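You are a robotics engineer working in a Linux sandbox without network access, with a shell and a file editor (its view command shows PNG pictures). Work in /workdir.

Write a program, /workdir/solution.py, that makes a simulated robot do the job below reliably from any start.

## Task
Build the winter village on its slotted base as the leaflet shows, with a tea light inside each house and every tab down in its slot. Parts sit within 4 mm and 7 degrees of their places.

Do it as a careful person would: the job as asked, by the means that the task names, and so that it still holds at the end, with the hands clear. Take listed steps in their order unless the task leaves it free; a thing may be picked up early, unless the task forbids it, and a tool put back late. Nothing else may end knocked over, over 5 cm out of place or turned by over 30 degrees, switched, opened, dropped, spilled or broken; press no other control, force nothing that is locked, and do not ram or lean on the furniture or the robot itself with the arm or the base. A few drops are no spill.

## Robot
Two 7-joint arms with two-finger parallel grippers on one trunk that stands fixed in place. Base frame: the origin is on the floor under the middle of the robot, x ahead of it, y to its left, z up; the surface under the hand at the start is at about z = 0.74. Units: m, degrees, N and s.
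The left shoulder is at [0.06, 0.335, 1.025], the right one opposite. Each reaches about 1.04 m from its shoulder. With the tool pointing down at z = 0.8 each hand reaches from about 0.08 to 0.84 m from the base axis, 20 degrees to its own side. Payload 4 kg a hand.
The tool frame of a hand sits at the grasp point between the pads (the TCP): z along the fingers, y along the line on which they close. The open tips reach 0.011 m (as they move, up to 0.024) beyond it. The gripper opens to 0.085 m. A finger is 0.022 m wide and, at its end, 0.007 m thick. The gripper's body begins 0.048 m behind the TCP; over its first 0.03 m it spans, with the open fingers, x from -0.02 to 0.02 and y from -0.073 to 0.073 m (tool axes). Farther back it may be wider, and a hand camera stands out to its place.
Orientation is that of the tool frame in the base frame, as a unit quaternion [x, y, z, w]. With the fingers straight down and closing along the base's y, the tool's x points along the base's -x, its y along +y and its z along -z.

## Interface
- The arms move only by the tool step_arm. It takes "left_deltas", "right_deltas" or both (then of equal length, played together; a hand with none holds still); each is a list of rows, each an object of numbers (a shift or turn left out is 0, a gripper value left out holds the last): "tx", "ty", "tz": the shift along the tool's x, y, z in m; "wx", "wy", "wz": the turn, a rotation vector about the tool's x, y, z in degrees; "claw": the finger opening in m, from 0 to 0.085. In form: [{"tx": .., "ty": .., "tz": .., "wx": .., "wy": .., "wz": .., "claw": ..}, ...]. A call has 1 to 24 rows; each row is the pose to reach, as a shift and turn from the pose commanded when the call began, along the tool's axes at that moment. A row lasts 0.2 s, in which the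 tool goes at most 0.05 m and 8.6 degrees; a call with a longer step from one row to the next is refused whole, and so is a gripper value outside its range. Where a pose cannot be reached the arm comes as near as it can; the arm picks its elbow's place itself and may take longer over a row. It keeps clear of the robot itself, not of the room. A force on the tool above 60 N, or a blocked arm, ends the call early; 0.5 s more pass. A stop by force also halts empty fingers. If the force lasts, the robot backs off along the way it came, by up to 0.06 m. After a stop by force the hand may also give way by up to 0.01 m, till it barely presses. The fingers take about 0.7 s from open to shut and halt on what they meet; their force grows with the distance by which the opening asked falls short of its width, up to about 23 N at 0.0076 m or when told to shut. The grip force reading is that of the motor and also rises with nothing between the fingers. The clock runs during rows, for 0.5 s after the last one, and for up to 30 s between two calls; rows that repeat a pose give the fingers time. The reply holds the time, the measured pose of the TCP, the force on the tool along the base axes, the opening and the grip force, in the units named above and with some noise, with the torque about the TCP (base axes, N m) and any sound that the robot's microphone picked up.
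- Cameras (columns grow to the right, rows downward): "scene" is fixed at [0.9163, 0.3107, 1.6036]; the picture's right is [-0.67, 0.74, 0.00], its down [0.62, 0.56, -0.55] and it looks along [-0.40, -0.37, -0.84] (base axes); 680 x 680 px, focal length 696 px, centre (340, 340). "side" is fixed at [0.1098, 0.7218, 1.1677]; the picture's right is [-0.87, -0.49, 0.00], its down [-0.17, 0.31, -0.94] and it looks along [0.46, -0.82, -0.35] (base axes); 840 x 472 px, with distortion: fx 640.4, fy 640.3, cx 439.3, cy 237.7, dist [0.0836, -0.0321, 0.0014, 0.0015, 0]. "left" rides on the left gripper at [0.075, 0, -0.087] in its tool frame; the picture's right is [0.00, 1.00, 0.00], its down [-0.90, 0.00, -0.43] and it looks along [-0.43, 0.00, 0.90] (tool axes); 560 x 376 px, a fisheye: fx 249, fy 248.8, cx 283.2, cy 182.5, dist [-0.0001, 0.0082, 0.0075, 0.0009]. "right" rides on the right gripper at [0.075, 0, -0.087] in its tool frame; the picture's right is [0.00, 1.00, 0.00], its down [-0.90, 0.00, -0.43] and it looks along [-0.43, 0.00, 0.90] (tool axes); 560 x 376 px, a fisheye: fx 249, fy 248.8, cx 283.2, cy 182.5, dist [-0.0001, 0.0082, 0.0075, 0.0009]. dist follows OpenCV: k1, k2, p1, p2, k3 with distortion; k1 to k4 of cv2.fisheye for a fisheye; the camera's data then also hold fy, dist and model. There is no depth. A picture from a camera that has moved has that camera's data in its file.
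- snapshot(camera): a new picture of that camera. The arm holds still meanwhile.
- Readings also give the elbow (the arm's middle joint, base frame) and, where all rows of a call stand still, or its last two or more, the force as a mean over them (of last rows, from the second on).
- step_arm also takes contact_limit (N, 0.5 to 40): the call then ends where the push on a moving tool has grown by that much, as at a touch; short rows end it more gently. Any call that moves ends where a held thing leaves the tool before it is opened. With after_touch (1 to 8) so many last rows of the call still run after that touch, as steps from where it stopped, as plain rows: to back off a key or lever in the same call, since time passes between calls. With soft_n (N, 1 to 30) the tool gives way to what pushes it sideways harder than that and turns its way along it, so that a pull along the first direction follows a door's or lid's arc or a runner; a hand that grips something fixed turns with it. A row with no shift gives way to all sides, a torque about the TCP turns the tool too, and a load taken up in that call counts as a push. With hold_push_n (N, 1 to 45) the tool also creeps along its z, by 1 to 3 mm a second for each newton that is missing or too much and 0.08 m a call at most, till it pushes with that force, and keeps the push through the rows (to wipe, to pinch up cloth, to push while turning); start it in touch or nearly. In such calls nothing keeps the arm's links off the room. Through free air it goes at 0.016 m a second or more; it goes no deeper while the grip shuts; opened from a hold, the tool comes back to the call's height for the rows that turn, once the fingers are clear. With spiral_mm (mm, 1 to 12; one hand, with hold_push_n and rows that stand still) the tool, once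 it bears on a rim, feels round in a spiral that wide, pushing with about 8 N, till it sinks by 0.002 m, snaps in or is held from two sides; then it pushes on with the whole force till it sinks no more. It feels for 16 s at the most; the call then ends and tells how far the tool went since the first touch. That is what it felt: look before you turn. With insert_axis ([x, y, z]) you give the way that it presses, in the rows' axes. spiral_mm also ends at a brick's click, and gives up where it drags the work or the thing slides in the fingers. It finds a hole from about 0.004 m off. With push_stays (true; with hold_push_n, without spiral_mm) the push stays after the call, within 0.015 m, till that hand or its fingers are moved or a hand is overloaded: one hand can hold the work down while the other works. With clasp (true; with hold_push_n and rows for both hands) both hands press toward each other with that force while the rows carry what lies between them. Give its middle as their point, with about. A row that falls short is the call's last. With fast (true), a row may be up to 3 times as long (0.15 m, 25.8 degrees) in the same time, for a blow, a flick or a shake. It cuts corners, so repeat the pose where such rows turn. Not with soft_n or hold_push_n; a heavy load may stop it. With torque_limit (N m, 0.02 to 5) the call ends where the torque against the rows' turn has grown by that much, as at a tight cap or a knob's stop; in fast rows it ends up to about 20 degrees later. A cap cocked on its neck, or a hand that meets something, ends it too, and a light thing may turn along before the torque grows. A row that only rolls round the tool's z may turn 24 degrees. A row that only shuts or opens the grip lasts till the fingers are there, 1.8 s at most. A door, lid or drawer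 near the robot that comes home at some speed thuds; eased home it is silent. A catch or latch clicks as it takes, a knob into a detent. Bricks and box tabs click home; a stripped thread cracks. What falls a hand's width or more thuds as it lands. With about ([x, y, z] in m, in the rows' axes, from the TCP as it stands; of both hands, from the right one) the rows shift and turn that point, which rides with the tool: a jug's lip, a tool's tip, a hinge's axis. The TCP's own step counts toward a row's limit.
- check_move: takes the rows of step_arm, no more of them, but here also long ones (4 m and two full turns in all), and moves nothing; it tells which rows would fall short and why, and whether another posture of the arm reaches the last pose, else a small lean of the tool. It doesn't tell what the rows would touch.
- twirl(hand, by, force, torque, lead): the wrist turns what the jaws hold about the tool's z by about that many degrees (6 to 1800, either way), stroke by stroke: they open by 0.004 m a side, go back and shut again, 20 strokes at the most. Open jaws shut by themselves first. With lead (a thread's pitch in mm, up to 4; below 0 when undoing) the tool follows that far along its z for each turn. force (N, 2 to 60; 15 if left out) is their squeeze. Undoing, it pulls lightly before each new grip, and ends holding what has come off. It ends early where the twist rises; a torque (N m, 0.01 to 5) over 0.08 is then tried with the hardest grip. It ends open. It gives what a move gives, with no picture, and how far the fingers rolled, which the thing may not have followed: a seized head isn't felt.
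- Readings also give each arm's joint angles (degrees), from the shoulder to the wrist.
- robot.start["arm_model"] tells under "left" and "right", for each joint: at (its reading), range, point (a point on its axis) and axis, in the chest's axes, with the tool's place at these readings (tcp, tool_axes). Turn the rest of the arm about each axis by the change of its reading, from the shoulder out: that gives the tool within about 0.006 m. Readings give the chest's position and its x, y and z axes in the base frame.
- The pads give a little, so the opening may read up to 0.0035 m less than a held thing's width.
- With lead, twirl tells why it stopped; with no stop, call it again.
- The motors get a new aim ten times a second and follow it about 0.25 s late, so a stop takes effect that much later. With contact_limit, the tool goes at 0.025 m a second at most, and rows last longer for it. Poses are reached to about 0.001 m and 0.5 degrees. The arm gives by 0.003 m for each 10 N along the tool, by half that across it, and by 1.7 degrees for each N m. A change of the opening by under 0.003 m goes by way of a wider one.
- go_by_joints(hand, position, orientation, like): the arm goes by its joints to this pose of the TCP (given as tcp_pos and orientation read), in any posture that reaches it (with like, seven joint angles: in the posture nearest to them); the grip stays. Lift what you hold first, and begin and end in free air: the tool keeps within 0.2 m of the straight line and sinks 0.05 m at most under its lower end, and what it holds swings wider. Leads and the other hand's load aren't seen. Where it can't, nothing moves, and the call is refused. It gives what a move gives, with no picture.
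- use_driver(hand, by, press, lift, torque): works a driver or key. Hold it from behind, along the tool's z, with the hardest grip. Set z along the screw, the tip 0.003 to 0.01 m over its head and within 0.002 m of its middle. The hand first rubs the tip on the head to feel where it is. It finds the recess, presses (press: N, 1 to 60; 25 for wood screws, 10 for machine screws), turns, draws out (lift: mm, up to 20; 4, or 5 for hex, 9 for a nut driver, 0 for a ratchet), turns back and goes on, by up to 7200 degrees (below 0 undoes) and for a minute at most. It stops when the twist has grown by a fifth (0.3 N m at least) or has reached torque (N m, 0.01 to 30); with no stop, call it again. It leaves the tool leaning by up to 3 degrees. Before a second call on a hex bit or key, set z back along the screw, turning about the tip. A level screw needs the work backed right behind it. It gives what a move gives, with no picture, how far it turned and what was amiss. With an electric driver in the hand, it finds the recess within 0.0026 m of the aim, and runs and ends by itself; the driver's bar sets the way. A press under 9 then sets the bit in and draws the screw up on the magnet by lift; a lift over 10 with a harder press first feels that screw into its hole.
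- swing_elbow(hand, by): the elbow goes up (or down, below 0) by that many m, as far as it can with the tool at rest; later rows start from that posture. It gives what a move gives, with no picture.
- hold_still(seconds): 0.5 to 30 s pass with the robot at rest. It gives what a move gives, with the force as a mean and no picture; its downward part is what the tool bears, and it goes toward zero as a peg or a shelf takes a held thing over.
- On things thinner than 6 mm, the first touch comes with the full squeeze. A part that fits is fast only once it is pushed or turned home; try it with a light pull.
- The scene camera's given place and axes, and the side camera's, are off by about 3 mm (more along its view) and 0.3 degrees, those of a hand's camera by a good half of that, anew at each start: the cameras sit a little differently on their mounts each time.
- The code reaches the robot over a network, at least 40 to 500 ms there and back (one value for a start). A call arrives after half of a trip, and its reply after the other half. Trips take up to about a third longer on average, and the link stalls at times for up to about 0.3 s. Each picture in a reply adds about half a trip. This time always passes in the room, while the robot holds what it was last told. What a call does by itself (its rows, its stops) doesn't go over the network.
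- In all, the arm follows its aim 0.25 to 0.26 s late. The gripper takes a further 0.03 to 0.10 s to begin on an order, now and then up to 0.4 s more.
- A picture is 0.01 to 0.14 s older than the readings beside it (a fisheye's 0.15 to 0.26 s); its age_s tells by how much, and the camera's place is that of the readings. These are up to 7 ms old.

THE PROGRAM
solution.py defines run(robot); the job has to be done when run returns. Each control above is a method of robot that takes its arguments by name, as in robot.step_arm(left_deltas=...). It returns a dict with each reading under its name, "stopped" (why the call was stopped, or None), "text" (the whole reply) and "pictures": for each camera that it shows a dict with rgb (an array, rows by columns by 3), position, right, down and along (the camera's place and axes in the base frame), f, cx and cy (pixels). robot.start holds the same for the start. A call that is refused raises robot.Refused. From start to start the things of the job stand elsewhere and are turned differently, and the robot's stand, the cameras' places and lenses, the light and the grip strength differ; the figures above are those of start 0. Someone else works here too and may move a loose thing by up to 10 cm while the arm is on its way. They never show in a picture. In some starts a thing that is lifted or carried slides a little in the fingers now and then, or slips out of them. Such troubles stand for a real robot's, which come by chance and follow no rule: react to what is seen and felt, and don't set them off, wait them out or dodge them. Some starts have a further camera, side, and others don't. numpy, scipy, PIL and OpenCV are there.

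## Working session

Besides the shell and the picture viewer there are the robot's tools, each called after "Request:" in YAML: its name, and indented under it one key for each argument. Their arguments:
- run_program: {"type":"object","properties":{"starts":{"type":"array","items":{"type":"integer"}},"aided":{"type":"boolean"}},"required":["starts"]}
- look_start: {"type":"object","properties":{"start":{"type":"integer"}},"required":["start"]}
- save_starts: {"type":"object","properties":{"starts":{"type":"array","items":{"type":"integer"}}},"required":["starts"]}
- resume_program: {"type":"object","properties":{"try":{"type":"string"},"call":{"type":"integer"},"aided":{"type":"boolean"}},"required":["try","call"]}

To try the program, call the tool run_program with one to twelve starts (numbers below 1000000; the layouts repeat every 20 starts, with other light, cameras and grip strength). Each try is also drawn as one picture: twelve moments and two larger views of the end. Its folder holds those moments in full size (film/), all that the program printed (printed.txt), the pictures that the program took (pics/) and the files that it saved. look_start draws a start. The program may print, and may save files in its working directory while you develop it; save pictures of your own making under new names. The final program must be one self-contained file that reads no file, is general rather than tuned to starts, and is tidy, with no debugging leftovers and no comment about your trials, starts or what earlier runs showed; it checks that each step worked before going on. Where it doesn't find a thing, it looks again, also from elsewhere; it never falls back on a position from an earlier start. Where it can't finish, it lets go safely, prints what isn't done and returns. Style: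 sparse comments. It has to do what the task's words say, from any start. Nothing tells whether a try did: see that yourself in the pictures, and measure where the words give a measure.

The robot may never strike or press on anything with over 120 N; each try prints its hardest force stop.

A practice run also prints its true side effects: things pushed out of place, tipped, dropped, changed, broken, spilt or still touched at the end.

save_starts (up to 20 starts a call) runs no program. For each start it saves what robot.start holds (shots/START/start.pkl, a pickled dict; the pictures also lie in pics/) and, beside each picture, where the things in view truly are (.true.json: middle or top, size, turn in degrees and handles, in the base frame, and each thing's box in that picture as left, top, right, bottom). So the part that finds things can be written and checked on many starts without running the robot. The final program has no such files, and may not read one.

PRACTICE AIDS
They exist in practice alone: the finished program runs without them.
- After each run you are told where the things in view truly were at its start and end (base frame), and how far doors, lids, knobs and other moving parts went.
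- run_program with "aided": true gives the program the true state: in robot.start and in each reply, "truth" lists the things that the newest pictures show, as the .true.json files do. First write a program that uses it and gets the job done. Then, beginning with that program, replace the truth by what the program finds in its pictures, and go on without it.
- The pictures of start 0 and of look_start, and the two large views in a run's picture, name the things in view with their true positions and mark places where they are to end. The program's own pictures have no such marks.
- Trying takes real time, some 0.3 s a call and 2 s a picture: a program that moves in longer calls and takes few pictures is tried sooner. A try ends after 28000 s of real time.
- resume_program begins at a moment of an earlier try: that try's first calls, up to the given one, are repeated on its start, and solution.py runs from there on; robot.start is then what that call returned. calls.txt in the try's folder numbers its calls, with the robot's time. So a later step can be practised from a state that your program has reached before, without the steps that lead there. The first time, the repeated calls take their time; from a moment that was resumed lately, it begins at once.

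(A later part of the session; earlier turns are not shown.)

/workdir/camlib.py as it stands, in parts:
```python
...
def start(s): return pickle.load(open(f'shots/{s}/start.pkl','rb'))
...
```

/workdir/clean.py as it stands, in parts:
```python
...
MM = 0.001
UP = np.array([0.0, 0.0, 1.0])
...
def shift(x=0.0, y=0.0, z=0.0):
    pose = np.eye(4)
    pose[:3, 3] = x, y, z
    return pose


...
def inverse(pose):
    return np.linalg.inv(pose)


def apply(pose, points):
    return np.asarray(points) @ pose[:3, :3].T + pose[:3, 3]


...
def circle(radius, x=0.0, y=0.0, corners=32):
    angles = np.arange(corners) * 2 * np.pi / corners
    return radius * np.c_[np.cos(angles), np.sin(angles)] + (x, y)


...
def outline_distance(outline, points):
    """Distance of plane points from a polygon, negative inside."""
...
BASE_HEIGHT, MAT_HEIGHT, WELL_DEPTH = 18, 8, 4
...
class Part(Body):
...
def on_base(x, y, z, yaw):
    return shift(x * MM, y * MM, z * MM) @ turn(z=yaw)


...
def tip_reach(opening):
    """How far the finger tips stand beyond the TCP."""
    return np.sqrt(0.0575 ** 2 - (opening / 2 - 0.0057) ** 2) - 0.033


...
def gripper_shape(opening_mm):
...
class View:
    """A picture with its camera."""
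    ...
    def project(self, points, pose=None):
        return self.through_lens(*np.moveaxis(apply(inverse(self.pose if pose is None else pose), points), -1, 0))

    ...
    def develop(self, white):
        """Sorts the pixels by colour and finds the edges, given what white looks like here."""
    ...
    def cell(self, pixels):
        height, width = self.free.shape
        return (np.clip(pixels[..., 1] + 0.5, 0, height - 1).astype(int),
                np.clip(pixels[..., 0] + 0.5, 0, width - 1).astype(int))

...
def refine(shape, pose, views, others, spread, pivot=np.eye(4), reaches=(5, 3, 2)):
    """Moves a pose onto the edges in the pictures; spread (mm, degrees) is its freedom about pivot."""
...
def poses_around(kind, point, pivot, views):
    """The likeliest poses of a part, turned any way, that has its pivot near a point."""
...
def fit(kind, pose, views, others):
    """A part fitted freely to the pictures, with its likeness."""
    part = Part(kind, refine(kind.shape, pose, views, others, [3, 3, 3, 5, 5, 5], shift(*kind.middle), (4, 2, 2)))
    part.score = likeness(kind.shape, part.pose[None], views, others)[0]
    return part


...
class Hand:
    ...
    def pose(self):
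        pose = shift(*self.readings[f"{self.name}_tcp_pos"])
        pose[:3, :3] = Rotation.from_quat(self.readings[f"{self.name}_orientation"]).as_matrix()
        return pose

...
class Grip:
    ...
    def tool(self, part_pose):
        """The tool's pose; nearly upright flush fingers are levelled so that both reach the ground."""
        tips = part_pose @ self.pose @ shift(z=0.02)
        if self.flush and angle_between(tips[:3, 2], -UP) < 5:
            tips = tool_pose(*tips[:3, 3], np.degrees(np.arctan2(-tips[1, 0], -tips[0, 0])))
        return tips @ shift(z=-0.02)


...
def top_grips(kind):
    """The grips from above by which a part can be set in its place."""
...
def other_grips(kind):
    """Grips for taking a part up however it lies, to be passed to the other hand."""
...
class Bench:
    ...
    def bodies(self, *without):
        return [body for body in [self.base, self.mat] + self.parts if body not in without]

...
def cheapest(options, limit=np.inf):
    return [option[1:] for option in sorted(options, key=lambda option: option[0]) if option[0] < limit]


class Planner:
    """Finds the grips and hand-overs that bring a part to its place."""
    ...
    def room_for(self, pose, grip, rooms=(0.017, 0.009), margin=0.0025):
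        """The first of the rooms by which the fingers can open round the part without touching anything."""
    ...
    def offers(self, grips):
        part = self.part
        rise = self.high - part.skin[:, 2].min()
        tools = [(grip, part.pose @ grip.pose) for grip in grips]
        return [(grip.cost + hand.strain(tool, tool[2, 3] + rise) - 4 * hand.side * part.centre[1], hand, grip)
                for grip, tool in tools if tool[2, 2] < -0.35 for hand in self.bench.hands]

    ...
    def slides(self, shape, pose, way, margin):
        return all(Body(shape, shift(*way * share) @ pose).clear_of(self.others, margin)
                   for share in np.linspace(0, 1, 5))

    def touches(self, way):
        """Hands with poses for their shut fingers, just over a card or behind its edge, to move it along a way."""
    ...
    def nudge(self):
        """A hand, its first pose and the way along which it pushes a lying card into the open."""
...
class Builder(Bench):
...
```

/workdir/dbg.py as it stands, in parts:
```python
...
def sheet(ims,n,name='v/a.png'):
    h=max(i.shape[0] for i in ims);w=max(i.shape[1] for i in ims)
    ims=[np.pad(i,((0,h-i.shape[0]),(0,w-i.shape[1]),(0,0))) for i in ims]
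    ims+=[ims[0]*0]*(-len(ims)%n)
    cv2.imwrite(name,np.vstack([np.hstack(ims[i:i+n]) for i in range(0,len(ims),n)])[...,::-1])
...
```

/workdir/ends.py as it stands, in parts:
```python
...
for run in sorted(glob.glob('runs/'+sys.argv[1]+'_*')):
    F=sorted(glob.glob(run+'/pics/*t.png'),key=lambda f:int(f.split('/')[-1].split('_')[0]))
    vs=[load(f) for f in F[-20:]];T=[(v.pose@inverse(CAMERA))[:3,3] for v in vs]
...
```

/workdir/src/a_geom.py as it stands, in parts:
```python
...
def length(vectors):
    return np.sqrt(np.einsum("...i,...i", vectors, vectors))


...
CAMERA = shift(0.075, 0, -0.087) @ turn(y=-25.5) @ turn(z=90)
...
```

View /workdir/v/a.png

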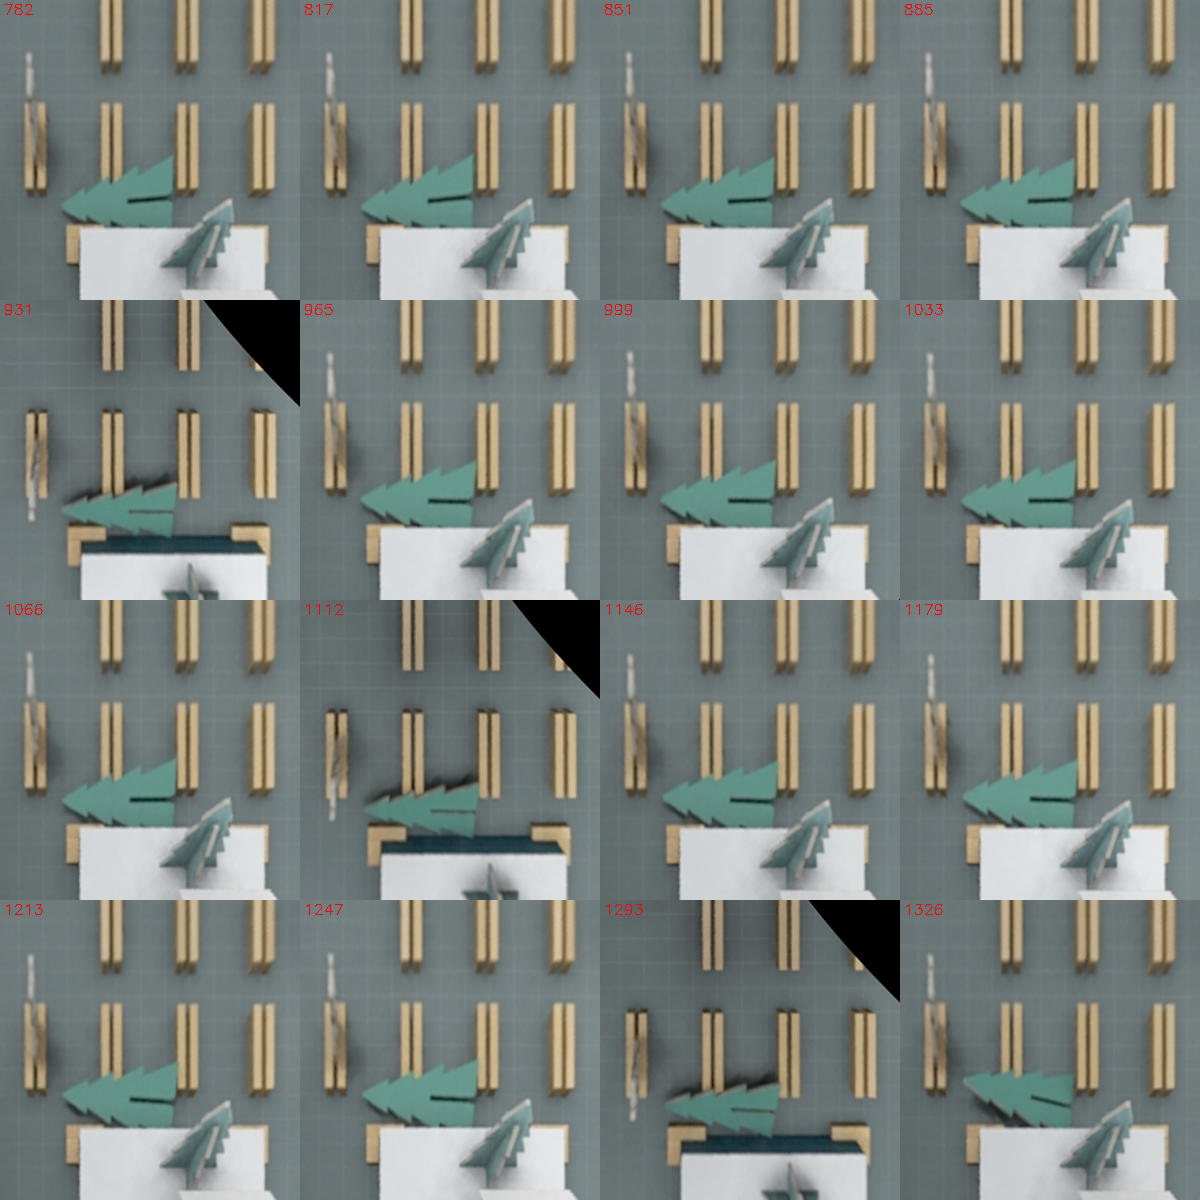

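```bash
cd /workdir && cat src/x_drag.py src/x_drop.py src/x_test.py src/x_run.py dev.sh build.sh; echo ------; cat src/z_debug.py | cut -c1-200; grep -n "RACK\|BASE_HEIGHT\|def mat_shape\|def gripper_shape" -A0 src/a_geom.py
```

```text
_DROP = 0.999; _SEED = 3
_open = Bench.open_steps
Bench.open_steps = lambda s: [st for st in _open(s) if 'foot' in st[0].name or 'blue gable' in st[0].name or 'fence' in st[0].name]
_pickup, _drag = Planner.pickup, Planner.nudge
def _p(s):
    if abs(s.part.pose[2, 1]) > .8 and not _T.get(('drag', len(s.bench.open_steps()))): return None
    return _pickup(s)
def _q(s):
    _T['drag', len(s.bench.open_steps())] = 1; r = _drag(s)
    log('  BEFORE', s.part.kind.name, s.part.centre * 1e3, 'tilt %.0f' % np.degrees(np.arccos(abs(s.part.pose[2, 1]))), bool(r)); return r
Planner.pickup, Planner.nudge = _p, _q
ROUNDS = 2
_DROP = 0.75; _SEED = 2
def gap(a,b):
    between=inverse(b.pose)@a.pose
    return min(b.shape.distance(apply(between,a.shape.skin),0.08).min(),a.shape.distance(apply(inverse(between),b.shape.skin),0.08).min())*1e3
def run(robot):
    b=Builder(_Spy(robot));L,R=b.hands
    try:
        for h in b.hands: h.swing(tool_pose(0.42,0.36*h.side,1.06,90*h.side))
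        for name,g,gy,gt,gw,ry,rt,rw in (('card',L,90,45,.043,180,45,.02),('cardR',R,90,45,.056,180,45,.02),('card270',L,265,45,.028,180,45,.014),('light',L,90,70,.036,180,70,.05),('light180',R,90,90,.036,180,90,.05),('face',L,90,60,.003,90,60,.02)):
            r=b.other(g);c=np.array([0.42,0,0.97])
            G=tool_pose(*c,gy*g.side,-gt*g.side)@shift(z=-tip_reach(gw))
            T=tool_pose(*c,ry*r.side,-rt*r.side)@shift(z=-tip_reach(rw))
            try:
                g.move(G,claw=gw,rest=3); r.move(T@shift(z=-0.08),claw=rw,rest=3)
                log(name,g.readings[g.name+'_joint angles'],r.readings[r.name+'_joint angles'])
                for d in (50,40,30,24,18,12,6,0,-6):
                    P=T@shift(z=-d*MM)
                    want=gap(g.body,Body(r.body.shape,P))
                    if want<3: break
                    rows=r.rows([P]*3);r.aim=P
                    rep=b.robot.step_arm(**rows);r.take(rep)
                    log('  d',d,'want %.1f got %.1f'%(want,gap(g.body,r.body)),_d(P,r.pose),_d(G,g.pose))
                    if r.aim is not P: break
                robot.snapshot(camera='scene')
                r.move(T@shift(z=-0.1))
            except Trouble as e: log('T',e)
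            for h in (r,g): h.move(tool_pose(0.42,0.3*h.side,1.0,90*h.side))
    except Exception: log(_tb.format_exc())
_DROP = 0; _SEED = 0
cat src/[a-e]_*.py src/z_debug.py ${1:-src/x_run.py} > solution.py; cat src/[a-e]_*.py > clean.py; python3 -c "import solution"
cat src/[a-e]_*.py > solution.py
------


# ======== development only
import pickle as _pk, time as _time, traceback as _tb
np.set_printoptions(precision=2, suppress=True, linewidth=220)
_TIME = {}; _CALLS = []; _REC = []; _T = {}; _B = [None]
def log(*a):
    b = _B[0]
    with open('log.txt', 'a') as f: print(f"[{b.hands[0].readings['clock'] if b else 0:.0f}]", *a, file=f)
def _d(a, b):
    r = inverse(a) @ b
    return np.r_[r[:3, 3] * 1e3, rotvec(r)].round(1)
def _drop(kw):
    b = _B[0]; h = b and b.holder
    if not h or h.name + '_deltas' not in kw or not _DROP: return False
    st = [f.name for f in _tb.extract_stack()]; step = len(b.open_steps()); q = _DROP * (.6 if 'wall' in h.part.kind.name else 1)
    when = _T.setdefault(('drop', step), _T['rng'].choice(['inspect', 'seat', 'no'], p=[.75 * q, .25 * q, 1 - q]))
    if when not in st or 'travel' not in st: return False
    _T['drop', step] = 'no'; rows = kw[h.name + '_deltas']
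    k = min(int(_T['rng'].uniform() * (len(rows) - 4)) + 2, 17, len(rows) - 1)
    kw[h.name + '_deltas'] = rows[:k] + [dict(rows[k], claw=min(h.opening + .012, .085))] * 2 + [dict(rows[k], claw=0.0)] * 4
    return True
class _Spy:
    def __init__(s, robot):
        s._r = robot; s.start = robot.start; s.Refused = robot.Refused; s.n = 0
    def __getattr__(s, name):
        def call(**kw):
            s.n += 1
            t0 = _time.time()
            drop = name == 'step_arm' and _drop(kw)
            try:
                r = getattr(s._r, name)(**kw)
                if drop: r = dict(r, stopped='practice drop')
            except s.Refused as e:
                log('REFUSED', s.n, name, str(e)[:200]); raise
            k = name + ('_spiral' if 'spiral_mm' in kw else ''); _TIME[k] = _TIME.get(k, 0) + np.array([1, _time.time() - t0])
            if name == 'snapshot':
                _T['truth'] = r.get('truth'); _T['pic'] = r['pictures'][kw['camera']]
            if name == 'step_arm':
                h = 'left' if 'left_deltas' in kw else 'right'; _CALLS.append((s.n, h, r['clock'], r[h + '_tcp_pos'], r[h + '_opening'], r[h + '_joint angles'], r['stopped'], [f.name for f in _tb.extr
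            if name == 'check_move':
                k = {k: v for k, v in r.items() if 'fall short' in k}
                if k: log('  check_move', s.n, str(k)[:300])
            elif name != 'snapshot':
                if r.get('stopped') and 'as much' not in r['stopped'] and 'it sank' not in r['stopped']: log('  stopped', s.n, r['stopped'][:160])
                k = {k: v for k, v in r.items() if 'reach' in k or 'sound' in k or 'heard' in k or 'microphone' in k}
                if k: log('  note', s.n, str(k)[:300])
            return r
        return call
def _wrap(cls, name, after=None, before=None):
    f = getattr(cls, name)
    def g(self, *a, **k):
        pre = before(self, *a) if before else None
        try: r = f(self, *a, **k)
        except Trouble as e:
            if not getattr(e, 'seen', 0): log('TROUBLE in', name, 'call', _B[0].robot.n, ':', e)
            e.seen = 1; raise
        if after: after(self, r, pre, *a)
        return r
    setattr(cls, name, g)
def _truth(part):
    T = _T.get('truth')
    if isinstance(T, dict): T = T.get('things', sum([v if isinstance(v, list) else [] for v in T.values()], []))
    T = [t for t in T or [] if all(w in t['name'] for w in part.kind.name.split()) and 'centre' in t]
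    if not T: return ''
    t = min(T, key=lambda t: length(t['centre'] - part.centre))
    return f"truth-est {(t['centre'] - apply(part.pose, [0, 0, part.kind.height / 2])) * 1e3} tilt {t.get('tilt')}/{angle_between(part.pose[:3, 2], UP):.0f}"
def _looked(self, view, pre, hand):
    _REC.append(dict(n=self.robot.n, hand=hand.name, pic=dict(_T['pic'], rgb=cv2.imencode('.png', _T['pic']['rgb'])[1]), pose=hand.pose, opening=hand.opening, mount=hand.mount,
                     other=(hand.mate.pose, hand.mate.opening), base=self.base.pose, mat=self.mat.pose, leaflet=self.leaflet.pose, truth=_T['truth'],
                     why=[f.name for f in _tb.extract_stack() if f.name not in ('g', '_looked', 'look_from', '<listcomp>')][-1],
                     parts=[(p.kind.name, p.pose, p.place, [h.name for h in self.hands if h.part is p]) for p in self.parts]))
_wrap(Bench, '__init__', lambda s, r, p, *a: _B.__setitem__(0, s))
_wrap(Bench, 'look', _looked)
_wrap(Bench, 'calibrate', lambda s, r, p, h: log('cal', h.name, s.base.pose[:3, 3] * 1e3, _d(np.eye(4), h.mount)))
_wrap(Bench, 'update', lambda s, r, p, part, v: (len(v) < 3 or r < .4 or part.place is not None) and log('  placed' if part.place is not None else '  update', part.kind.name, f'{r:.2f}', _off(part) if
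def _off(part):
    m = shift(*part.kind.middle)
    return min((_d(_B[0].base.pose @ part.place @ turn(z=y) @ m, part.pose @ m) for y in range(0, 360, part.kind.period)), key=lambda d: abs(d[5]))
_wrap(Bench, 'sightings', lambda s, r, p, k, v, lead=None: log('  close' if lead else '  loose', s.robot.n, [('%.2f' % q.score, (q.centre * 1e3).round().astype(int).tolist(), _truth(q)) for q in disti
_wrap(Hand, 'swing', lambda s, r, p, pose: log('  swing', s.name, s.readings[s.name + '_joint angles']))
_wrap(Builder, 'persist', None, lambda s, k, pl: log('STEP', k.name, 'call', s.robot.n))
_wrap(Planner, 'pickup', lambda s, r, p: (not r or _time.time() - p > 8) and log('  pickup', bool(r), '%.1fs' % (_time.time() - p)), lambda *a: _time.time())
_wrap(Builder, 'close_on', lambda s, r, p, h, part, g: log('  closed', h.name, 'call', s.robot.n, 'cost %.1f w %.1f/%.1f' % (g.cost, g.width * 1e3, h.opening * 1e3), 'flush' * g.flush, h.state(h.pose)
_wrap(Builder, 'way_out', lambda s, r, p, h: r[2] < .014 and log('  way out', r * 1e3))
_wrap(Bench, 'find_base_again', lambda s, r, p, v: length((p - s.base.pose)[:3, 3]) > .0025 and log('  BASE moved', _d(p, s.base.pose)), lambda s, v: s.base.pose)
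_wrap(Builder, 'hand_over', None, lambda s, *a: log('  hand over'))
_wrap(Builder, 'put_down', None, lambda s, *a: log('  PUT DOWN'))
_wrap(Builder, 'review', None, lambda s, *a: log('REVIEW', s.robot.n))
_wrap(Builder, 'inspect', lambda s, r, p, h: log('  inspect', _d(p, h.hold), '%.2f' % h.part.score), lambda s, h: h.hold)
def _rel(h): return _d(_B[0].base.pose @ _T['place'], h.part.pose)[:3] if h.part and 'place' in _T else ''
_wrap(Builder, 'seat', lambda s, r, p, h, pl: _T.pop('place'), lambda s, h, pl: _T.__setitem__('place', pl))
_wrap(Hand, 'feel', lambda s, r, p, *a: s.part and r and log('  feel', p, '->', _rel(s)), lambda s, *a: _rel(s))
_wrap(Hand, 'wiggle', lambda s, r, p, *a: log('  wiggle', _rel(s), s.readings[s.name + '_contact_force']))
_wrap(Hand, 'spiral', lambda s, r, p, *a: log('  spiral %.1fs' % (s.readings['clock'] - p), _rel(s), s.readings[s.name + '_contact_force']), lambda s, *a: s.readings['clock'])
_run = run
def run(robot):
    _T['rng'] = np.random.default_rng(int(abs(sum(robot.start['left_tcp_pos']) + robot.start['pictures']['scene']['rgb'].mean()) * 1e4) + _SEED)
    try: _run(_Spy(robot))
    except Exception: log(_tb.format_exc())
    log('END open', [k.name for k, _ in _B[0].open_steps()], _TIME, _time.process_time())
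    _pk.dump(_REC, open('rec.pkl', 'wb')); _pk.dump(_CALLS, open('calls.pkl', 'wb'))
_wrap(Builder, 'push', lambda s, r, p, h, t, w: log('  DRAG', s.robot.n, h.name, t[:3, 3] * 1e3, w * 1e3))
248:BASE_HEIGHT, MAT_HEIGHT, WELL_DEPTH = 18, 8, 4
--
254:RACKS = [(x, y) for x in (-105, -45, 15, 75) for y in (-320, -220, 220, 320) if (x, abs(y)) != (-105, 320)]
--
360:    return Shape(6).solid(outline, -BASE_HEIGHT, 0).paint(outline, 0, 1, WHITE, marks=[(c, None) for c in cuts])
--
363:def mat_shape():
--
365:    outline, top = rectangle(330, 760, -50), -BASE_HEIGHT
--
368:    for x, y in RACKS:
--
377:    top = -BASE_HEIGHT - MAT_HEIGHT
--
400:def gripper_shape(opening_mm):
```

```bash
cd /workdir && sed -n '/^class Body/,/^class Kind/p;/^def mat_shape/,/^def table_shape/p;/^def tip_reach/,$p' src/a_geom.py | head -120
```

```text
class Body:
    def __init__(self, shape, pose=None):
        self.shape, self.pose = shape, pose

    @property
    def skin(self):
        return apply(self.pose, self.shape.skin)

    def distance(self, points, limit):
        return self.shape.distance(apply(inverse(self.pose), points), limit).min()

    def clear_of(self, others, margin):
        skin = self.skin
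        low, high = skin.min(0) - 0.01 - margin, skin.max(0) + 0.01 + margin
        for other in others:
            theirs = other.skin
            if (theirs.min(0) < high).all() and (theirs.max(0) > low).all():
                if self.distance(theirs, margin) < margin or other.distance(skin, margin) < margin:
                    return False
        return True


def in_sight(eye, points, bodies):
    seen = np.ones(len(points), bool)
    for body in bodies:
        back = inverse(body.pose)
        seen[seen] = ~body.shape.hides(apply(back, eye), apply(back, points[seen]))
    return seen


# ---------------------------------------------------------------- the kit

WHITE, TEAL, BLUE, GREEN, SAGE, BROWN, WOOD, AMBER, SLATE, DARK = range(10)
STANDING = turn(x=90)
TAB = 11
BASE_HEIGHT, MAT_HEIGHT, WELL_DEPTH = 18, 8, 4
HOUSES = {"blue": dict(colour=BLUE, at=(22, 52), wall=38, rise=22),
          "teal": dict(colour=TEAL, at=(22, -44), wall=56, rise=26)}
FIRS = {"short": dict(colour=SAGE, at=(12, 122), half=22, height=64),
        "tall": dict(colour=GREEN, at=(20, -120), half=27, height=88)}
FENCE_AT, BEAR_AT = (-46, -62), (-46, 40)
RACKS = [(x, y) for x in (-105, -45, 15, 75) for y in (-320, -220, 220, 320) if (x, abs(y)) != (-105, 320)]


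class Kind:
def mat_shape():
    """The mat with its racks and the base's corner stops, in the frame of a centred base."""
    outline, top = rectangle(330, 760, -50), -BASE_HEIGHT
    shape = Shape(12).solid(outline, top - MAT_HEIGHT, top).paint(outline, top, 1, SLATE)
    shape.spacing = 6
    for x, y in RACKS:
        shape.dyed(rectangle(15.4, 66, x, y), top, top + 9, WOOD)
    for sx, sy in product((-1, 1), repeat=2):
        shape.solid(rectangle(12, 30, 77 * sx, 148 * sy), top, top + 8)
        shape.solid(rectangle(30, 12, 68 * sx, 157 * sy), top, top + 8)
    return shape


def table_shape():
def tip_reach(opening):
    """How far the finger tips stand beyond the TCP."""
    return np.sqrt(0.0575 ** 2 - (opening / 2 - 0.0057) ** 2) - 0.033


@lru_cache(maxsize=None)
def gripper_shape(opening_mm):
    tip, gap, wide = tip_reach(opening_mm * MM) / MM, opening_mm / 2, opening_mm / 85
    finger = np.array([(0, 0), (0, -38), (15, -38), (15, -9), (7.2, -5), (7.2, 0)]) + (gap, tip)
    knuckle = np.array([(0, -38), (0, -52), (33, -56), (31, -46), (15, -36)]) + (gap, tip)
    links = np.array([(gap, tip - 52), (5, -80), (66 + 6 * wide, -78 - 14 * wide),
                      (64 + 8 * wide, -60 - 22 * wide), (gap + 33, tip - 52)])
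    shape = Shape(2)
    for yaw in (-90, 90):
        frame = turn(z=yaw) @ STANDING
        for outline, half, shape.spacing in ((finger, 11, 2), (knuckle, 14, 3), (links, 19.5, 4)):
            shape.solid(outline, -half, half, frame)
    shape.solid(rectangle(40, 76), -78, -62)
    shape.spacing = 7
    shape.solid(circle(46, corners=16), -310, -78)
    return shape.solid(rectangle(60, 40, 72), -125, -84).solid(rectangle(50, 96, 62), -190, -145)
```

```bash
cd /workdir && for f in runs/*/log.txt; do if grep -q "DRAG" $f; then echo "== $f"; grep "DRAG\|BEFORE" $f | cut -c1-120 | head -14; fi; done | tail -70
cat > t_push2.py <<'E'
from dbg import *
import json,time
def load(f):
    d=json.load(open(f[:-3]+'json'));d['rgb']=cv2.imread(f)[...,::-1];return View(d)
robot=types.SimpleNamespace(start=pickle.load(open('shots/18/start.pkl','rb')))
b=Builder(robot)
b.base.pose=shift(0.5355,0.1397,0.766)
vs=[load(f'runs/031_start98/pics/{k}_left.png') for k in (770,773,776,779,782)]
for v in vs:
    pts=apply(b.base.pose,b.base.shape.faces[:,0]);v.develop(np.percentile(v.rgb[v.cell(v.project(pts))],75,0)+1)
def fill():
    b.parts=[]
    for k,p in b.steps:
        if k.name in ('tall fir crown','fence','bear'): continue
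        q=Part(k,b.base.pose@p);q.place=p;b.parts.append(q)
fill()
b.base.pose=b.mat.pose=b.table.pose=refine(b.base.shape,b.base.pose,vs,b.parts,[3,3,3,.4,.4,.5],reaches=(8,4,2));fill()
b.leaflet.pose=b.mat.pose@shift(0.22,0,-0.026)
kind,place=[s for s in b.steps if s[0].name=='tall fir crown'][0]
fits=[fit(kind,p,vs,b.bodies()) for p in poses_around(kind,np.array([0.5,0.316,0.755]),kind.middle,vs[:3])]
part=max(fits,key=lambda p:p.score);b.parts.append(part)
print(b.base.pose[:3,3],part.score,part.centre,part.pose[:3,:3])
pickle.dump((b.base.pose,part.pose),open('v/p98.pkl','wb'))
P=Planner(b,part,place)
for i in range(6):
    t=time.time();h,tool,way=P.nudge()
    loc=apply(inverse(part.pose),tool[:3,3]-(tip_reach(0)+.004)*UP)
    print(h.name,tool[:3,3]*1e3,way*1e3,outline_distance(kind.outline,loc[None,::2]/MM),'%.1f'%(time.time()-t))
E
python3 t_push2.py
```

```text
[319]   DRAG 147 left [366.45 141.18 793.85] [-38.96  -7.27   1.23]
[818]   BEFORE tall fir foot [384.87  94.37 767.37] tilt 1 True
[848]   DRAG 406 left [385.75  97.38 793.04] [-26.13 -14.44   0.6 ]
[1228]   BEFORE short fir crown [303.64 168.13 749.42] tilt 1 True
[1266]   DRAG 637 right [301.13 166.17 775.17] [-21.03   2.03   0.36]
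[1658]   BEFORE fence [329.87  56.24 749.37] tilt 1 True
[1681]   DRAG 850 right [328.49  65.8  777.93] [-17.79  33.61  -0.82]
[1955]   BEFORE bear [299.47 155.92 749.86] tilt 3 True
[1992]   DRAG 993 right [304.14 157.91 778.42] [-21.42 -18.46   1.17]
== runs/021_start16/log.txt
[290]   BEFORE blue gable wall [504.52 128.81 768.05] tilt 1 True
[314]   DRAG 140 right [501.99 122.22 793.82] [-15.58 -18.4    0.22]
[2883]   BEFORE fence [381.53  17.79 750.24] tilt 1 True
[2926]   DRAG 1469 left [382.13  14.65 775.91] [ 21.11 -13.16   0.15]
[3204]   BEFORE bear [403.79 251.17 756.39] tilt 15 True
[3233]   DRAG 1608 left [404.46 256.11 785.28] [ 24.06 -20.2    6.7 ]
== runs/021_start3/log.txt
[281]   BEFORE blue gable wall [416.77 248.42 763.06] tilt 25 True
[312]   DRAG 146 left [426.1  237.19 797.23] [  4.05 -21.53  10.09]
[605]   BEFORE short fir foot [406.97 333.9  771.79] tilt 48 False
[707]   BEFORE short fir foot [407.01 333.94 771.58] tilt 48 False
[814]   BEFORE short fir foot [406.75 334.16 771.86] tilt 48 False
[917]   BEFORE short fir foot [406.99 334.02 770.91] tilt 48 False
[1048]   BEFORE short fir foot [407.01 334.06 771.31] tilt 48 False
[1153]   BEFORE short fir foot [406.91 334.02 770.83] tilt 48 False
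[1257]   BEFORE short fir foot [406.75 333.84 770.76] tilt 48 False
[1362]   BEFORE short fir foot [406.93 334.22 771.64] tilt 48 False
[1469]   BEFORE short fir foot [406.89 333.86 771.12] tilt 48 False
[1597]   BEFORE short fir foot [407.   334.23 771.51] tilt 48 False
[1702]   BEFORE short fir foot [406.97 334.03 771.27] tilt 48 False
[1806]   BEFORE short fir foot [406.92 333.83 770.7 ] tilt 48 False
== runs/021_start6/log.txt
[381]   BEFORE short fir foot [424.59 204.33 768.26] tilt 3 True
[416]   DRAG 218 right [425.06 201.31 797.06] [-14.41  22.93  -1.07]
[631]   BEFORE tall fir foot [496.4  -84.18 755.74] tilt 16 False
[672]   BEFORE tall fir foot [496.1  -84.23 755.87] tilt 17 False
[715]   BEFORE tall fir foot [496.52 -84.26 755.32] tilt 15 False
[758]   BEFORE tall fir foot [496.55 -84.26 755.74] tilt 16 False
[822]   BEFORE tall fir foot [496.18 -84.23 755.33] tilt 15 False
[864]   BEFORE tall fir foot [496.38 -83.92 756.24] tilt 17 False
[906]   BEFORE tall fir foot [496.24 -84.16 755.49] tilt 16 False
[948]   BEFORE tall fir foot [496.83 -84.14 756.33] tilt 17 False
[990]   BEFORE tall fir foot [496.48 -83.87 756.09] tilt 17 False
[1054]   BEFORE tall fir foot [496.42 -84.01 756.29] tilt 17 False
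[1096]   BEFORE tall fir foot [496.48 -84.08 755.85] tilt 17 False
[1138]   BEFORE tall fir foot [496.41 -84.33 755.39] tilt 15 False
== runs/023_start1/log.txt
[474]   BEFORE tall fir foot [398.44 -26.08 764.54] tilt 11 True
[513]   DRAG 251 left [450.88 -26.13 791.71] [-33.45   9.97   2.54]
[769]   BEFORE fence [383.75  86.19 767.71] tilt 2 True
[797]   DRAG 402 left [364.21  48.72 796.28] [15.95 31.15 -0.3 ]
== runs/023_start14/log.txt
[299]   BEFORE blue gable wall [473.84 102.83 767.68] tilt 1 True
[324]   DRAG 148 right [485.21  50.63 796.16] [-6.67 34.36 -0.16]
[963]   BEFORE short fir foot [340.18 -10.16 750.43] tilt 3 True
[1000]   DRAG 475 left [320.89 -32.8  777.4 ] [21.17 27.83  1.42]
[1634]   BEFORE fence [407.86  -6.38 762.58] tilt 35 True
[1672]   DRAG 793 left [382.53  17.28 777.87] [ 24.73 -17.69  17.34]
== runs/023_start3/log.txt
[345]   BEFORE short fir foot [402.12 248.13 762.88] tilt 28 True
[382]   DRAG 179 right [399.77 230.41 800.64] [ -3.54 -30.65  16.52]
[633]   BEFORE tall fir foot [493.2  -93.27 763.21] tilt 8 True
[665]   DRAG 318 right [480.92 -96.37 790.38] [34.01  7.78  2.82]
[892]   BEFORE fence [328.46 -39.32 749.42] tilt 1 True
[927]   DRAG 453 left [342.36 -75.04 777.23] [-28.84  19.83   0.35]
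== runs/023_start6/log.txt
[266]   BEFORE blue gable wall [496.43 152.37 767.55] tilt 1 True
[288]   DRAG 149 right [477.8  153.04 795.68] [-34.95   1.9   -0.16]
[656]   BEFORE tall fir foot [457.64 -13.5  767.77] tilt 1 True
[681]   DRAG 377 right [456.68  28.32 795.45] [  3.54 -34.82   0.46]
[0.53 0.14 0.77] 0.7890087199067313 [0.49 0.32 0.76] [[-0.07 -0.02 -1.  ]
 [ 0.95  0.3  -0.07]
 [ 0.3  -0.95 -0.  ]]
left [493.9  321.76 785.77] [-2.5  33.31 10.46] [-7.47] 9.1
left [494.47 322.57 786.01] [11.05 31.75  9.73] [-7.05] 9.6
left [491.21 314.6  783.58] [-2.5  33.31 10.46] [-10.14] 9.5
left [491.38 318.02 784.65] [-2.5  33.31 10.46] [-9.48] 9.5
left [496.77 325.96 787.03] [11.05 31.75  9.73] [-5.23] 9.3
left [493.98 317.4  784.4 ] [11.05 31.75  9.73] [-7.18] 11.9
```

```bash
cd /workdir && awk '{d=$2-p; p=$2; if ($2>1380 && $2<1900) printf "%s:%s:%.1f ", $1, substr($4,1,2), d}' runs/031_start98/calls.txt | fold -w 200; echo; cat >> t_push2.py <<'E'
E
cat > t_push3.py <<'E'
from dbg import *
import time
robot=types.SimpleNamespace(start=pickle.load(open('shots/18/start.pkl','rb')))
b=Builder(robot)
B,PP=pickle.load(open('v/p98.pkl','rb'));b.base.pose=b.mat.pose=b.table.pose=B
for k,p in b.steps:
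    if k.name in ('tall fir crown','fence','bear'): continue
    q=Part(k,b.base.pose@p);q.place=p;b.parts.append(q)
b.leaflet.pose=b.mat.pose@shift(0.22,0,-0.026)
kind,place=[s for s in b.steps if s[0].name=='tall fir crown'][0]
part=Part(kind,PP);b.parts.append(part)
P=Planner(b,part,place)
grips=cheapest(P.offers(top_grips(kind)+other_grips(kind)))
print(len(grips))
for rooms,margin in (((.009,),.0025),((.009,),.001),((.005,),.001),((.005,),0),((.004,),-.001)):
    t=time.time();ok=[(h,g) for h,g in grips if P.room_for(part.pose,g,rooms,margin)]
    print(rooms,margin,len(ok),'%.1f'%(time.time()-t),[(round(g.width*1e3),g.flush,round(g.cost,1)) for h,g in ok[:6]])
E
python3 t_push3.py
```

```text
676:st:5.2 677:sn:0.4 678:ch:0.7 679:st:5.8 680:st:2.3 681:sn:0.4 682:ch:1.7 683:st:4.0 684:sn:0.4 685:ch:0.8 686:st:5.1 687:st:1.7 688:sn:0.4 689:ch:1.0 690:st:3.7 691:st:1.3 692:st:2.8 693:st:1.5 69
4:st:2.6 695:ch:0.4 696:st:3.7 697:st:1.6 698:st:2.3 699:st:1.4 700:st:2.9 701:ch:0.7 702:st:2.9 703:sn:0.4 704:ch:0.7 705:st:3.1 706:sn:0.4 707:ch:0.8 708:st:4.6 709:sn:0.4 710:ch:4.0 711:st:2.5 712:
sn:0.4 713:ch:0.8 714:st:3.9 715:sn:0.4 716:ch:0.9 717:st:3.7 718:sn:0.4 719:ch:5.0 720:st:2.8 721:sn:0.5 722:ch:0.7 723:st:3.2 724:sn:0.3 725:ch:13.2 726:st:4.2 727:st:3.5 728:st:2.6 729:st:3.1 730:s
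t:1.5 731:st:1.9 732:st:1.3 733:st:2.0 734:ch:0.7 735:st:2.3 736:sn:0.4 737:ch:0.8 738:st:5.1 739:sn:0.4 740:ch:0.8 741:st:5.1 742:st:1.7 743:sn:0.4 744:ch:3.4 745:st:2.8 746:sn:0.4 747:ch:0.9 748:st:
3.9 749:sn:0.4 750:ch:0.8 751:st:3.7 752:sn:0.5 753:ch:4.9 754:st:2.9 755:sn:0.5 756:ch:0.8 757:st:3.1 758:sn:0.4 759:ch:13.7 760:st:4.2 761:st:3.4 762:st:4.6 763:st:3.1 764:st:1.5 765:st:1.9 766:st:1
.3 767:st:2.0 768:ch:0.7 769:st:2.3 770:sn:0.5 771:ch:0.8 772:st:3.2 773:sn:0.4 774:ch:0.9 775:st:3.9 776:sn:0.4 777:ch:3.9 778:st:2.7 779:sn:0.4 780:ch:0.8 781:st:4.0 782:sn:0.4 783:ch:0.8 784:st:3.1
 785:sn:0.4 786:ch:5.3 787:st:3.0 788:sn:0.3 789:ch:0.8 790:st:3.2 791:sn:0.4 792:ch:14.3 793:st:4.0 794:st:3.7 795:st:4.4 796:st:3.1 797:st:1.6 798:st:2.0 799:st:1.3 800:st:1.9 801:ch:0.7 802:st:2.5 
803:sn:0.4 804:ch:0.8 805:st:3.1 806:sn:0.4 807:ch:0.8 808:st:3.9 809:sn:0.4 810:ch:3.8 811:st:2.7 812:sn:0.5 813:ch:0.8 814:st:3.9 815:sn:0.4 816:ch:0.8 817:st:3.1 818:sn:0.5 819:ch:5.0 820:st:2.9 82
1:sn:0.4 822:ch:0.9 823:st:3.1 824:sn:0.4 825:ch:13.7 826:st:4.2 827:st:3.6 828:st:4.5 829:st:3.2 830:st:1.5 831:st:1.9 832:st:1.3 833:st:1.9 834:ch:0.5 835:st:3.9 836:sn:0.4 837:ch:0.9 838:st:2.9 839
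:sn:0.5 840:ch:0.8 841:st:3.9 842:sn:0.5 843:ch:0.8 844:st:2.9 845:sn:0.5 846:ch:2.3 847:st:3.5 848:sn:0.4 849:ch:0.8 850:st:3.1 851:sn:0.4 852:ch:0.8 853:st:5.4 854:sn:0.4 855:ch:4.1 856:st:2.8 857:s
n:0.3 858:ch:0.9 859:st:3.9 860:sn:0.4 861:ch:0.8 862:st:3.7 863:sn:0.4 864:ch:5.3 865:st:2.9 866:sn:0.5 867:ch:0.8 868:st:3.1 869:sn:0.5 870:ch:12.7 871:st:5.0 872:st:3.5 873:st:4.5 874:st:3.1 875:st
:1.5 876:st:1.9 877:st:1.3 878:st:1.9 879:ch:0.6 880:st:2.4 881:sn:0.4 882:ch:0.8 883:st:3.1 884:sn:0.5 885:ch:0.8 886:st:3.9 887:sn:0.4 888:ch:3.7 889:st:2.7 890:sn:0.5 891:ch:0.8 892:st:4.0 893:sn:0
.4 894:ch:0.9 895:st:3.1 896:sn:0.4 897:ch:5.0 898:st:2.9 899:sn:0.5 900:ch:0.9 901:st:3.1 902:sn:0.4 
359
(0.009,) 0.0025 0 0.5 []
(0.009,) 0.001 0 0.4 []
(0.005,) 0.001 0 0.4 []
(0.005,) 0 359 25.8 [(57, False, np.float64(2.2)), (57, False, np.float64(2.2)), (57, False, np.float64(2.2)), (36, False, np.float64(2.2)), (36, False, np.float64(2.1)), (57, False, np.float64(2.7))]
(0.004,) -0.001 0 0.5 []
```

```bash
cd /workdir && sed -n '1,/^P=Planner/p' t_push3.py > t_scene98.py && cat > t_push4.py <<'E'
from t_scene98 import *
k=[s for s in b.steps if s[0].name=='bear'][0][0]
b.parts.append(Part(k,b.mat.pose@on_base(-105,220,-BASE_HEIGHT,90)));P=Planner(b,part,place)
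grips = cheapest(P.offers(other_grips(part.kind)))[:450:3]
for u,v in circle(0.035,corners=16):
    way=part.pose[:3,:3]@(u,0,v)
    room = sum(bool(P.room_for(shift(*way) @ part.pose, grip)) for _, grip in grips)
    free = P.slides(part.shape, shift(z=0.002) @ part.pose, way, -0.001)
    T=P.touches(way);n=m=0
    for h,tool in T:
        loc=apply(inverse(part.pose),tool[:3,3]-(tip_reach(0)+.004)*UP)
        if outline_distance(kind.outline,loc[None,::2]/MM)[0]>0 and h.side==1:
            n+=1;m+=P.slides(gripper_shape(0),tool,way,.002)
    print(way*1e3,room,free,n,m)
E
python3 t_push4.py
```

```text
[-2.5  33.31 10.46] 25 True 45 0
[-15.66  29.79   9.59] 14 True 180 0
[-26.45  21.74   7.27] 2 True 45 0
[-33.2   10.38   3.84] 2 True 0 0
[-34.91  -2.56  -0.17] 2 False 29 22
[-31.29 -15.11  -4.16] 0 False 19 11
[-22.92 -25.36  -7.52] 0 False 50 50
[-11.05 -31.75  -9.73] 0 False 173 173
[  2.5  -33.31 -10.46] 0 False 93 87
[ 15.66 -29.79  -9.59] 0 False 74 71
[ 26.45 -21.74  -7.27] 0 False 166 155
[ 33.2  -10.38  -3.84] 0 False 54 35
[34.91  2.56  0.17] 0 True 27 22
[31.29 15.11  4.16] 4 True 54 0
[22.92 25.36  7.52] 10 True 36 0
[11.05 31.75  9.73] 26 True 63 0
```

```bash
cd /workdir && cat > t_end.py <<'E'
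from dbg import *
import sys,glob,json
def load(f):
    d=json.load(open(f[:-3]+'json'));d['rgb']=cv2.imread(f)[...,::-1];return View(d)
ims=[]
for run in sorted(glob.glob('runs/'+sys.argv[1]+'_*')):
    F=sorted(glob.glob(run+'/pics/*t.png'),key=lambda f:int(f.split('/')[-1].split('_')[0]))
    vs=[load(f) for f in F[-20:]];T=[(v.pose@inverse(CAMERA))[:3,3] for v in vs]
    k=max(i for i in range(len(T)-3) if length(T[i+1]-T[i]-(.13,.08,0))<.012 and length(T[i+2]-T[i]-(0,-.32,0))<.012)
    c=T[k]-(-.11,.16,.15)+(0,0,.03);v=vs[k+2]
    im=cv2.getRectSubPix(np.ascontiguousarray(v.rgb),(200,290),tuple(map(float,v.project(c)+(0,30))))
    im=cv2.resize(im,None,fx=1.4,fy=1.4,interpolation=cv2.INTER_CUBIC);cv2.putText(im,run.split('_')[-1],(3,14),0,.5,(255,0,0));ims.append(im)
sheet(ims,5)
E
python3 t_end.py 031; sed -n '/^class Kind/,/^def base_shape/p' src/a_geom.py
```

```text
class Kind:
    """A sort of part. Its frame is under its middle; z is up, and y is through a card or along a ridge."""

    def __init__(self, name, form, shape, colour, outline=None):
        self.name, self.form, self.shape, self.colour, self.outline = name, form, shape, colour, outline
        self.height = shape.skin[:, 2].max()
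        self.middle = np.array([0, 0, self.height / 2])
        # How far it sinks into its place, and the turn after which it is the same.
        self.entry, self.period = TAB * MM, 180


class Part(Body):
    def __init__(self, kind, pose):
        super().__init__(kind.shape, pose)
        self.kind, self.place, self.score = kind, None, 0.0

    @property
    def centre(self):
        return apply(self.pose, self.kind.middle)


def card(name, colour, half, marks=()):
    outline, shape = mirrored(half), Shape()
    if colour == WHITE:
        shape.dyed(outline, -1.5, 1.5, colour, STANDING, marks)
    else:
        shape.solid(outline, -1.5, 1.5, STANDING)
        for side in (-1, 1):
            shape.paint(outline, 1.5 * side, side, colour, STANDING, marks)
    return Kind(name, "card", shape, colour, outline)


def tab(width):
    return [(width / 2 - 2, 0), (width / 2, 2), (width / 2, TAB)]


def roof(name, colour, rise):
    slope = np.arctan2(rise, 28)
    under = 33.5 * np.tan(slope)
    ridge = under + 2.5 / np.cos(slope)
    profile = mirrored([(0, under), (33.5, 0), (33.5 + 2.5 * np.sin(slope), 2.5 * np.cos(slope)), (0, ridge)])
    shape = Shape(3).dyed(profile, -29, 29, WHITE, STANDING)
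    shape.solid(rectangle(12, 8, 0, under - 7.5), -19, 19, STANDING)
    shape.spacing = 1.6
    shape.dyed(mirrored([(0, ridge), (7, ridge - rise / 4), (7, ridge + 17)]), -7, 7, colour, STANDING)
    kind = Kind(name, "roof", shape, WHITE)
    kind.under, kind.entry = under, 14 * MM
    return kind


def on_base(x, y, z, yaw):
    return shift(x * MM, y * MM, z * MM) @ turn(z=yaw)


def leaflet_steps():
    """The kind of part and its place on the base, for each move of the leaflet in turn."""
    shape = Shape().dyed(circle(18), 0, 17, WHITE, contrast=True).solid(circle(0.5, corners=8), 17, 32)
    flame = lifted(circle(1, corners=8), 0)
    for z in (22, 24, 26):
        shape.add_faces(np.eye(4), AMBER, flame + z * UP, unit(flame + UP * (z - 22) / 2))
    light = Kind("tea light", "light", shape, WHITE)
    light.middle, light.entry, light.period = 9 * MM * UP, WELL_DEPTH * MM, 60
    lights, sides, gables, roofs, feet, crowns = [], [], [], [], [], []
    for name, house in HOUSES.items():
        (x, y), colour, eave = house["at"], house["colour"], TAB + house["wall"]
        floors = np.arange(28.5, eave - 10, 23)
        side = card(f"{name} side wall", colour, tab(24) + [(21.5, TAB), (21.5, eave - 1)],
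                    [(rectangle(12, 14, u, z), WOOD) for u in (-10, 10) for z in floors])
        gable = card(f"{name} gable wall", colour, tab(34) + [(28, TAB), (28, eave), (0, eave + house["rise"])],
                     [(rectangle(10, 14, u, z), WOOD) for u in (-17, 17) for z in floors]
                     + [(mirrored([(7, 12), (7, 34.5), (0, 38.5)]), None), (circle(5, 0, eave + 6.5, 12), WOOD)])
        top = roof(f"{name} roof", colour, house["rise"])
        lights.append((light, on_base(x, y, -WELL_DEPTH, 0)))
        sides += [(side, on_base(x, y + d, -TAB, 0)) for d in (-26.5, 26.5)]
        gables += [(gable, on_base(x + d, y, -TAB, 90)) for d in (23.5, -23.5)]
        roofs.append((top, on_base(x, y, house["wall"] + house["rise"] - top.under, 90)))
    for name, fir in FIRS.items():
        tiers = [(u * fir["half"], z * fir["height"]) for u, z in
                 ((1, 0), (0.62, 0.3), (0.86, 0.3), (0.42, 0.56), (0.66, 0.56), (0.25, 0.78), (0.42, 0.78), (0, 1))]
        joint, top = 0.4 * fir["height"], tiers[5][1]
        foot = tiers[:6] + [(3.4, top), (1.7, top - 4), (1.7, joint)]
        crown = card(f"{name} fir crown", fir["colour"], [(1.7, joint), (1.7, 4), (3.4, 0)] + tiers)
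        feet.append((card(f"{name} fir foot", fir["colour"], tab(28) + [(u, z + TAB) for u, z in foot]),
                     on_base(*fir["at"], -TAB, 90)))
        crown.entry = top * MM
        crowns.append((crown, on_base(*fir["at"], 0, 0)))
    pickets = [(u + du, z) for u in (22, 11) for du, z in ((4, 33), (0, 38), (-4, 33), (-4, 29.5), (-7, 29.5))]
    fence = card("fence", BROWN, tab(40) + [(26, TAB)] + pickets + [(4, 33), (0, 38)])
    head = [(11, 39), (13.3, 44), (11.8, 51), (13.5, 55), (10, 58.6), (5.5, 55.6)]
    scarf = [(rectangle(width, 5.2, u, 34.1), BLUE) for width, u in ((6.6, -10.5), (10.6, 0), (6.6, 10.5))]
    bear = card("bear", WHITE, tab(20) + [(17.3, TAB), (18, 21), (14.5, 32), (13, 37)] + head, scarf)
    figures = [(fence, on_base(*FENCE_AT, -TAB, 90)), (bear, on_base(*BEAR_AT, -TAB, 90))]
    return lights + sides + gables + roofs + feet + crowns + figures


def base_shape():
```

View /workdir/v/a.png

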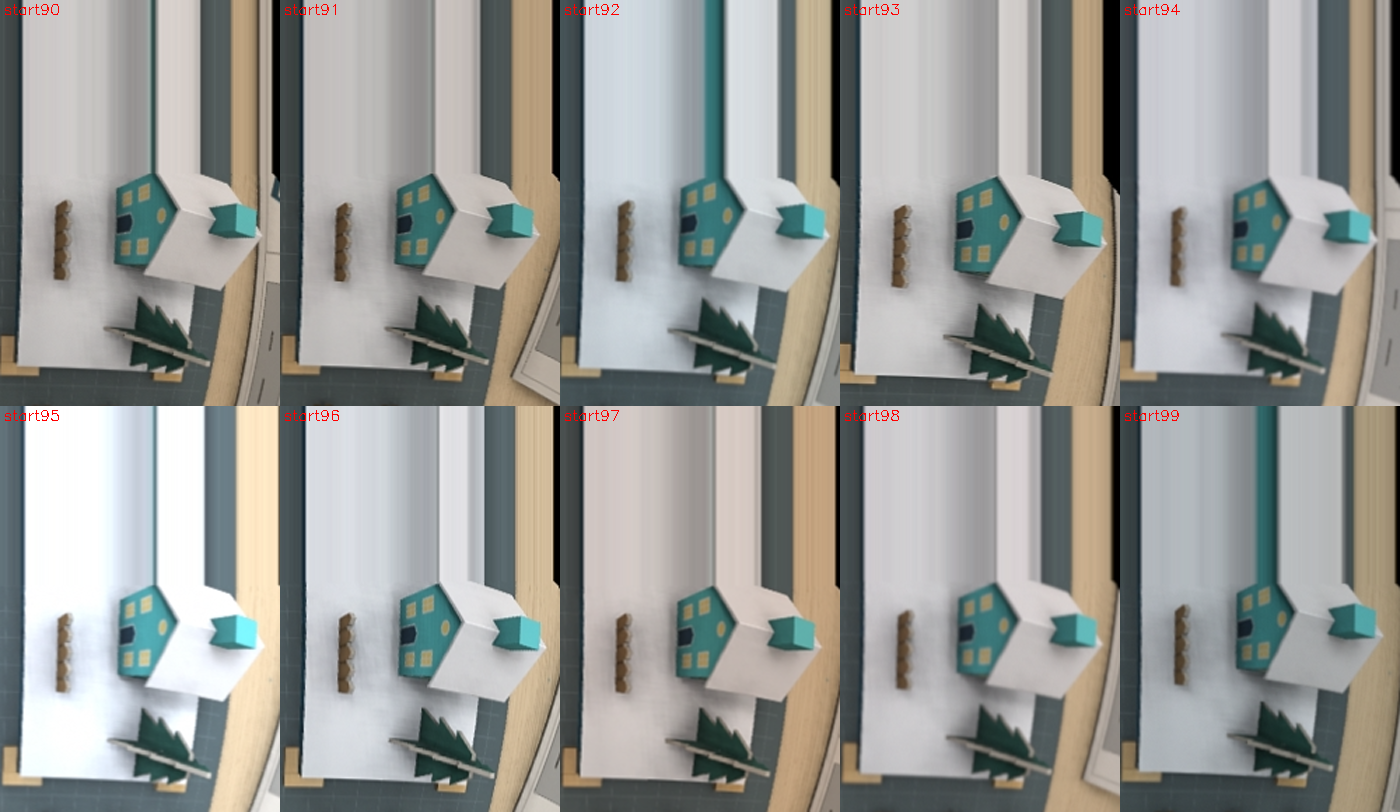

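```bash
cd /workdir && md5sum solution.py runs/031_start99/solution.py runs/029_start80/solution.py && cat runs/029_*/printed.txt runs/031_*/printed.txt | sed -E 's/the (blue|teal|tall|short|fence|bear|tea)[a-z ]* (slipped|did not go|had to|met)/PART \2/' | sort | uniq -c
```

```text
01485a213d7a2acffdb2cf9780924ff8  solution.py
01485a213d7a2acffdb2cf9780924ff8  runs/031_start99/solution.py
01485a213d7a2acffdb2cf9780924ff8  runs/029_start80/solution.py
     10 Setback: PART did not go down into its place.
     15 Setback: PART had to be pushed into the open.
      1 Setback: PART met something over its place.
      8 Setback: PART slipped out of the fingers.
      1 Setback: the fingers did not close on the tea light.
     20 The village is built.
```

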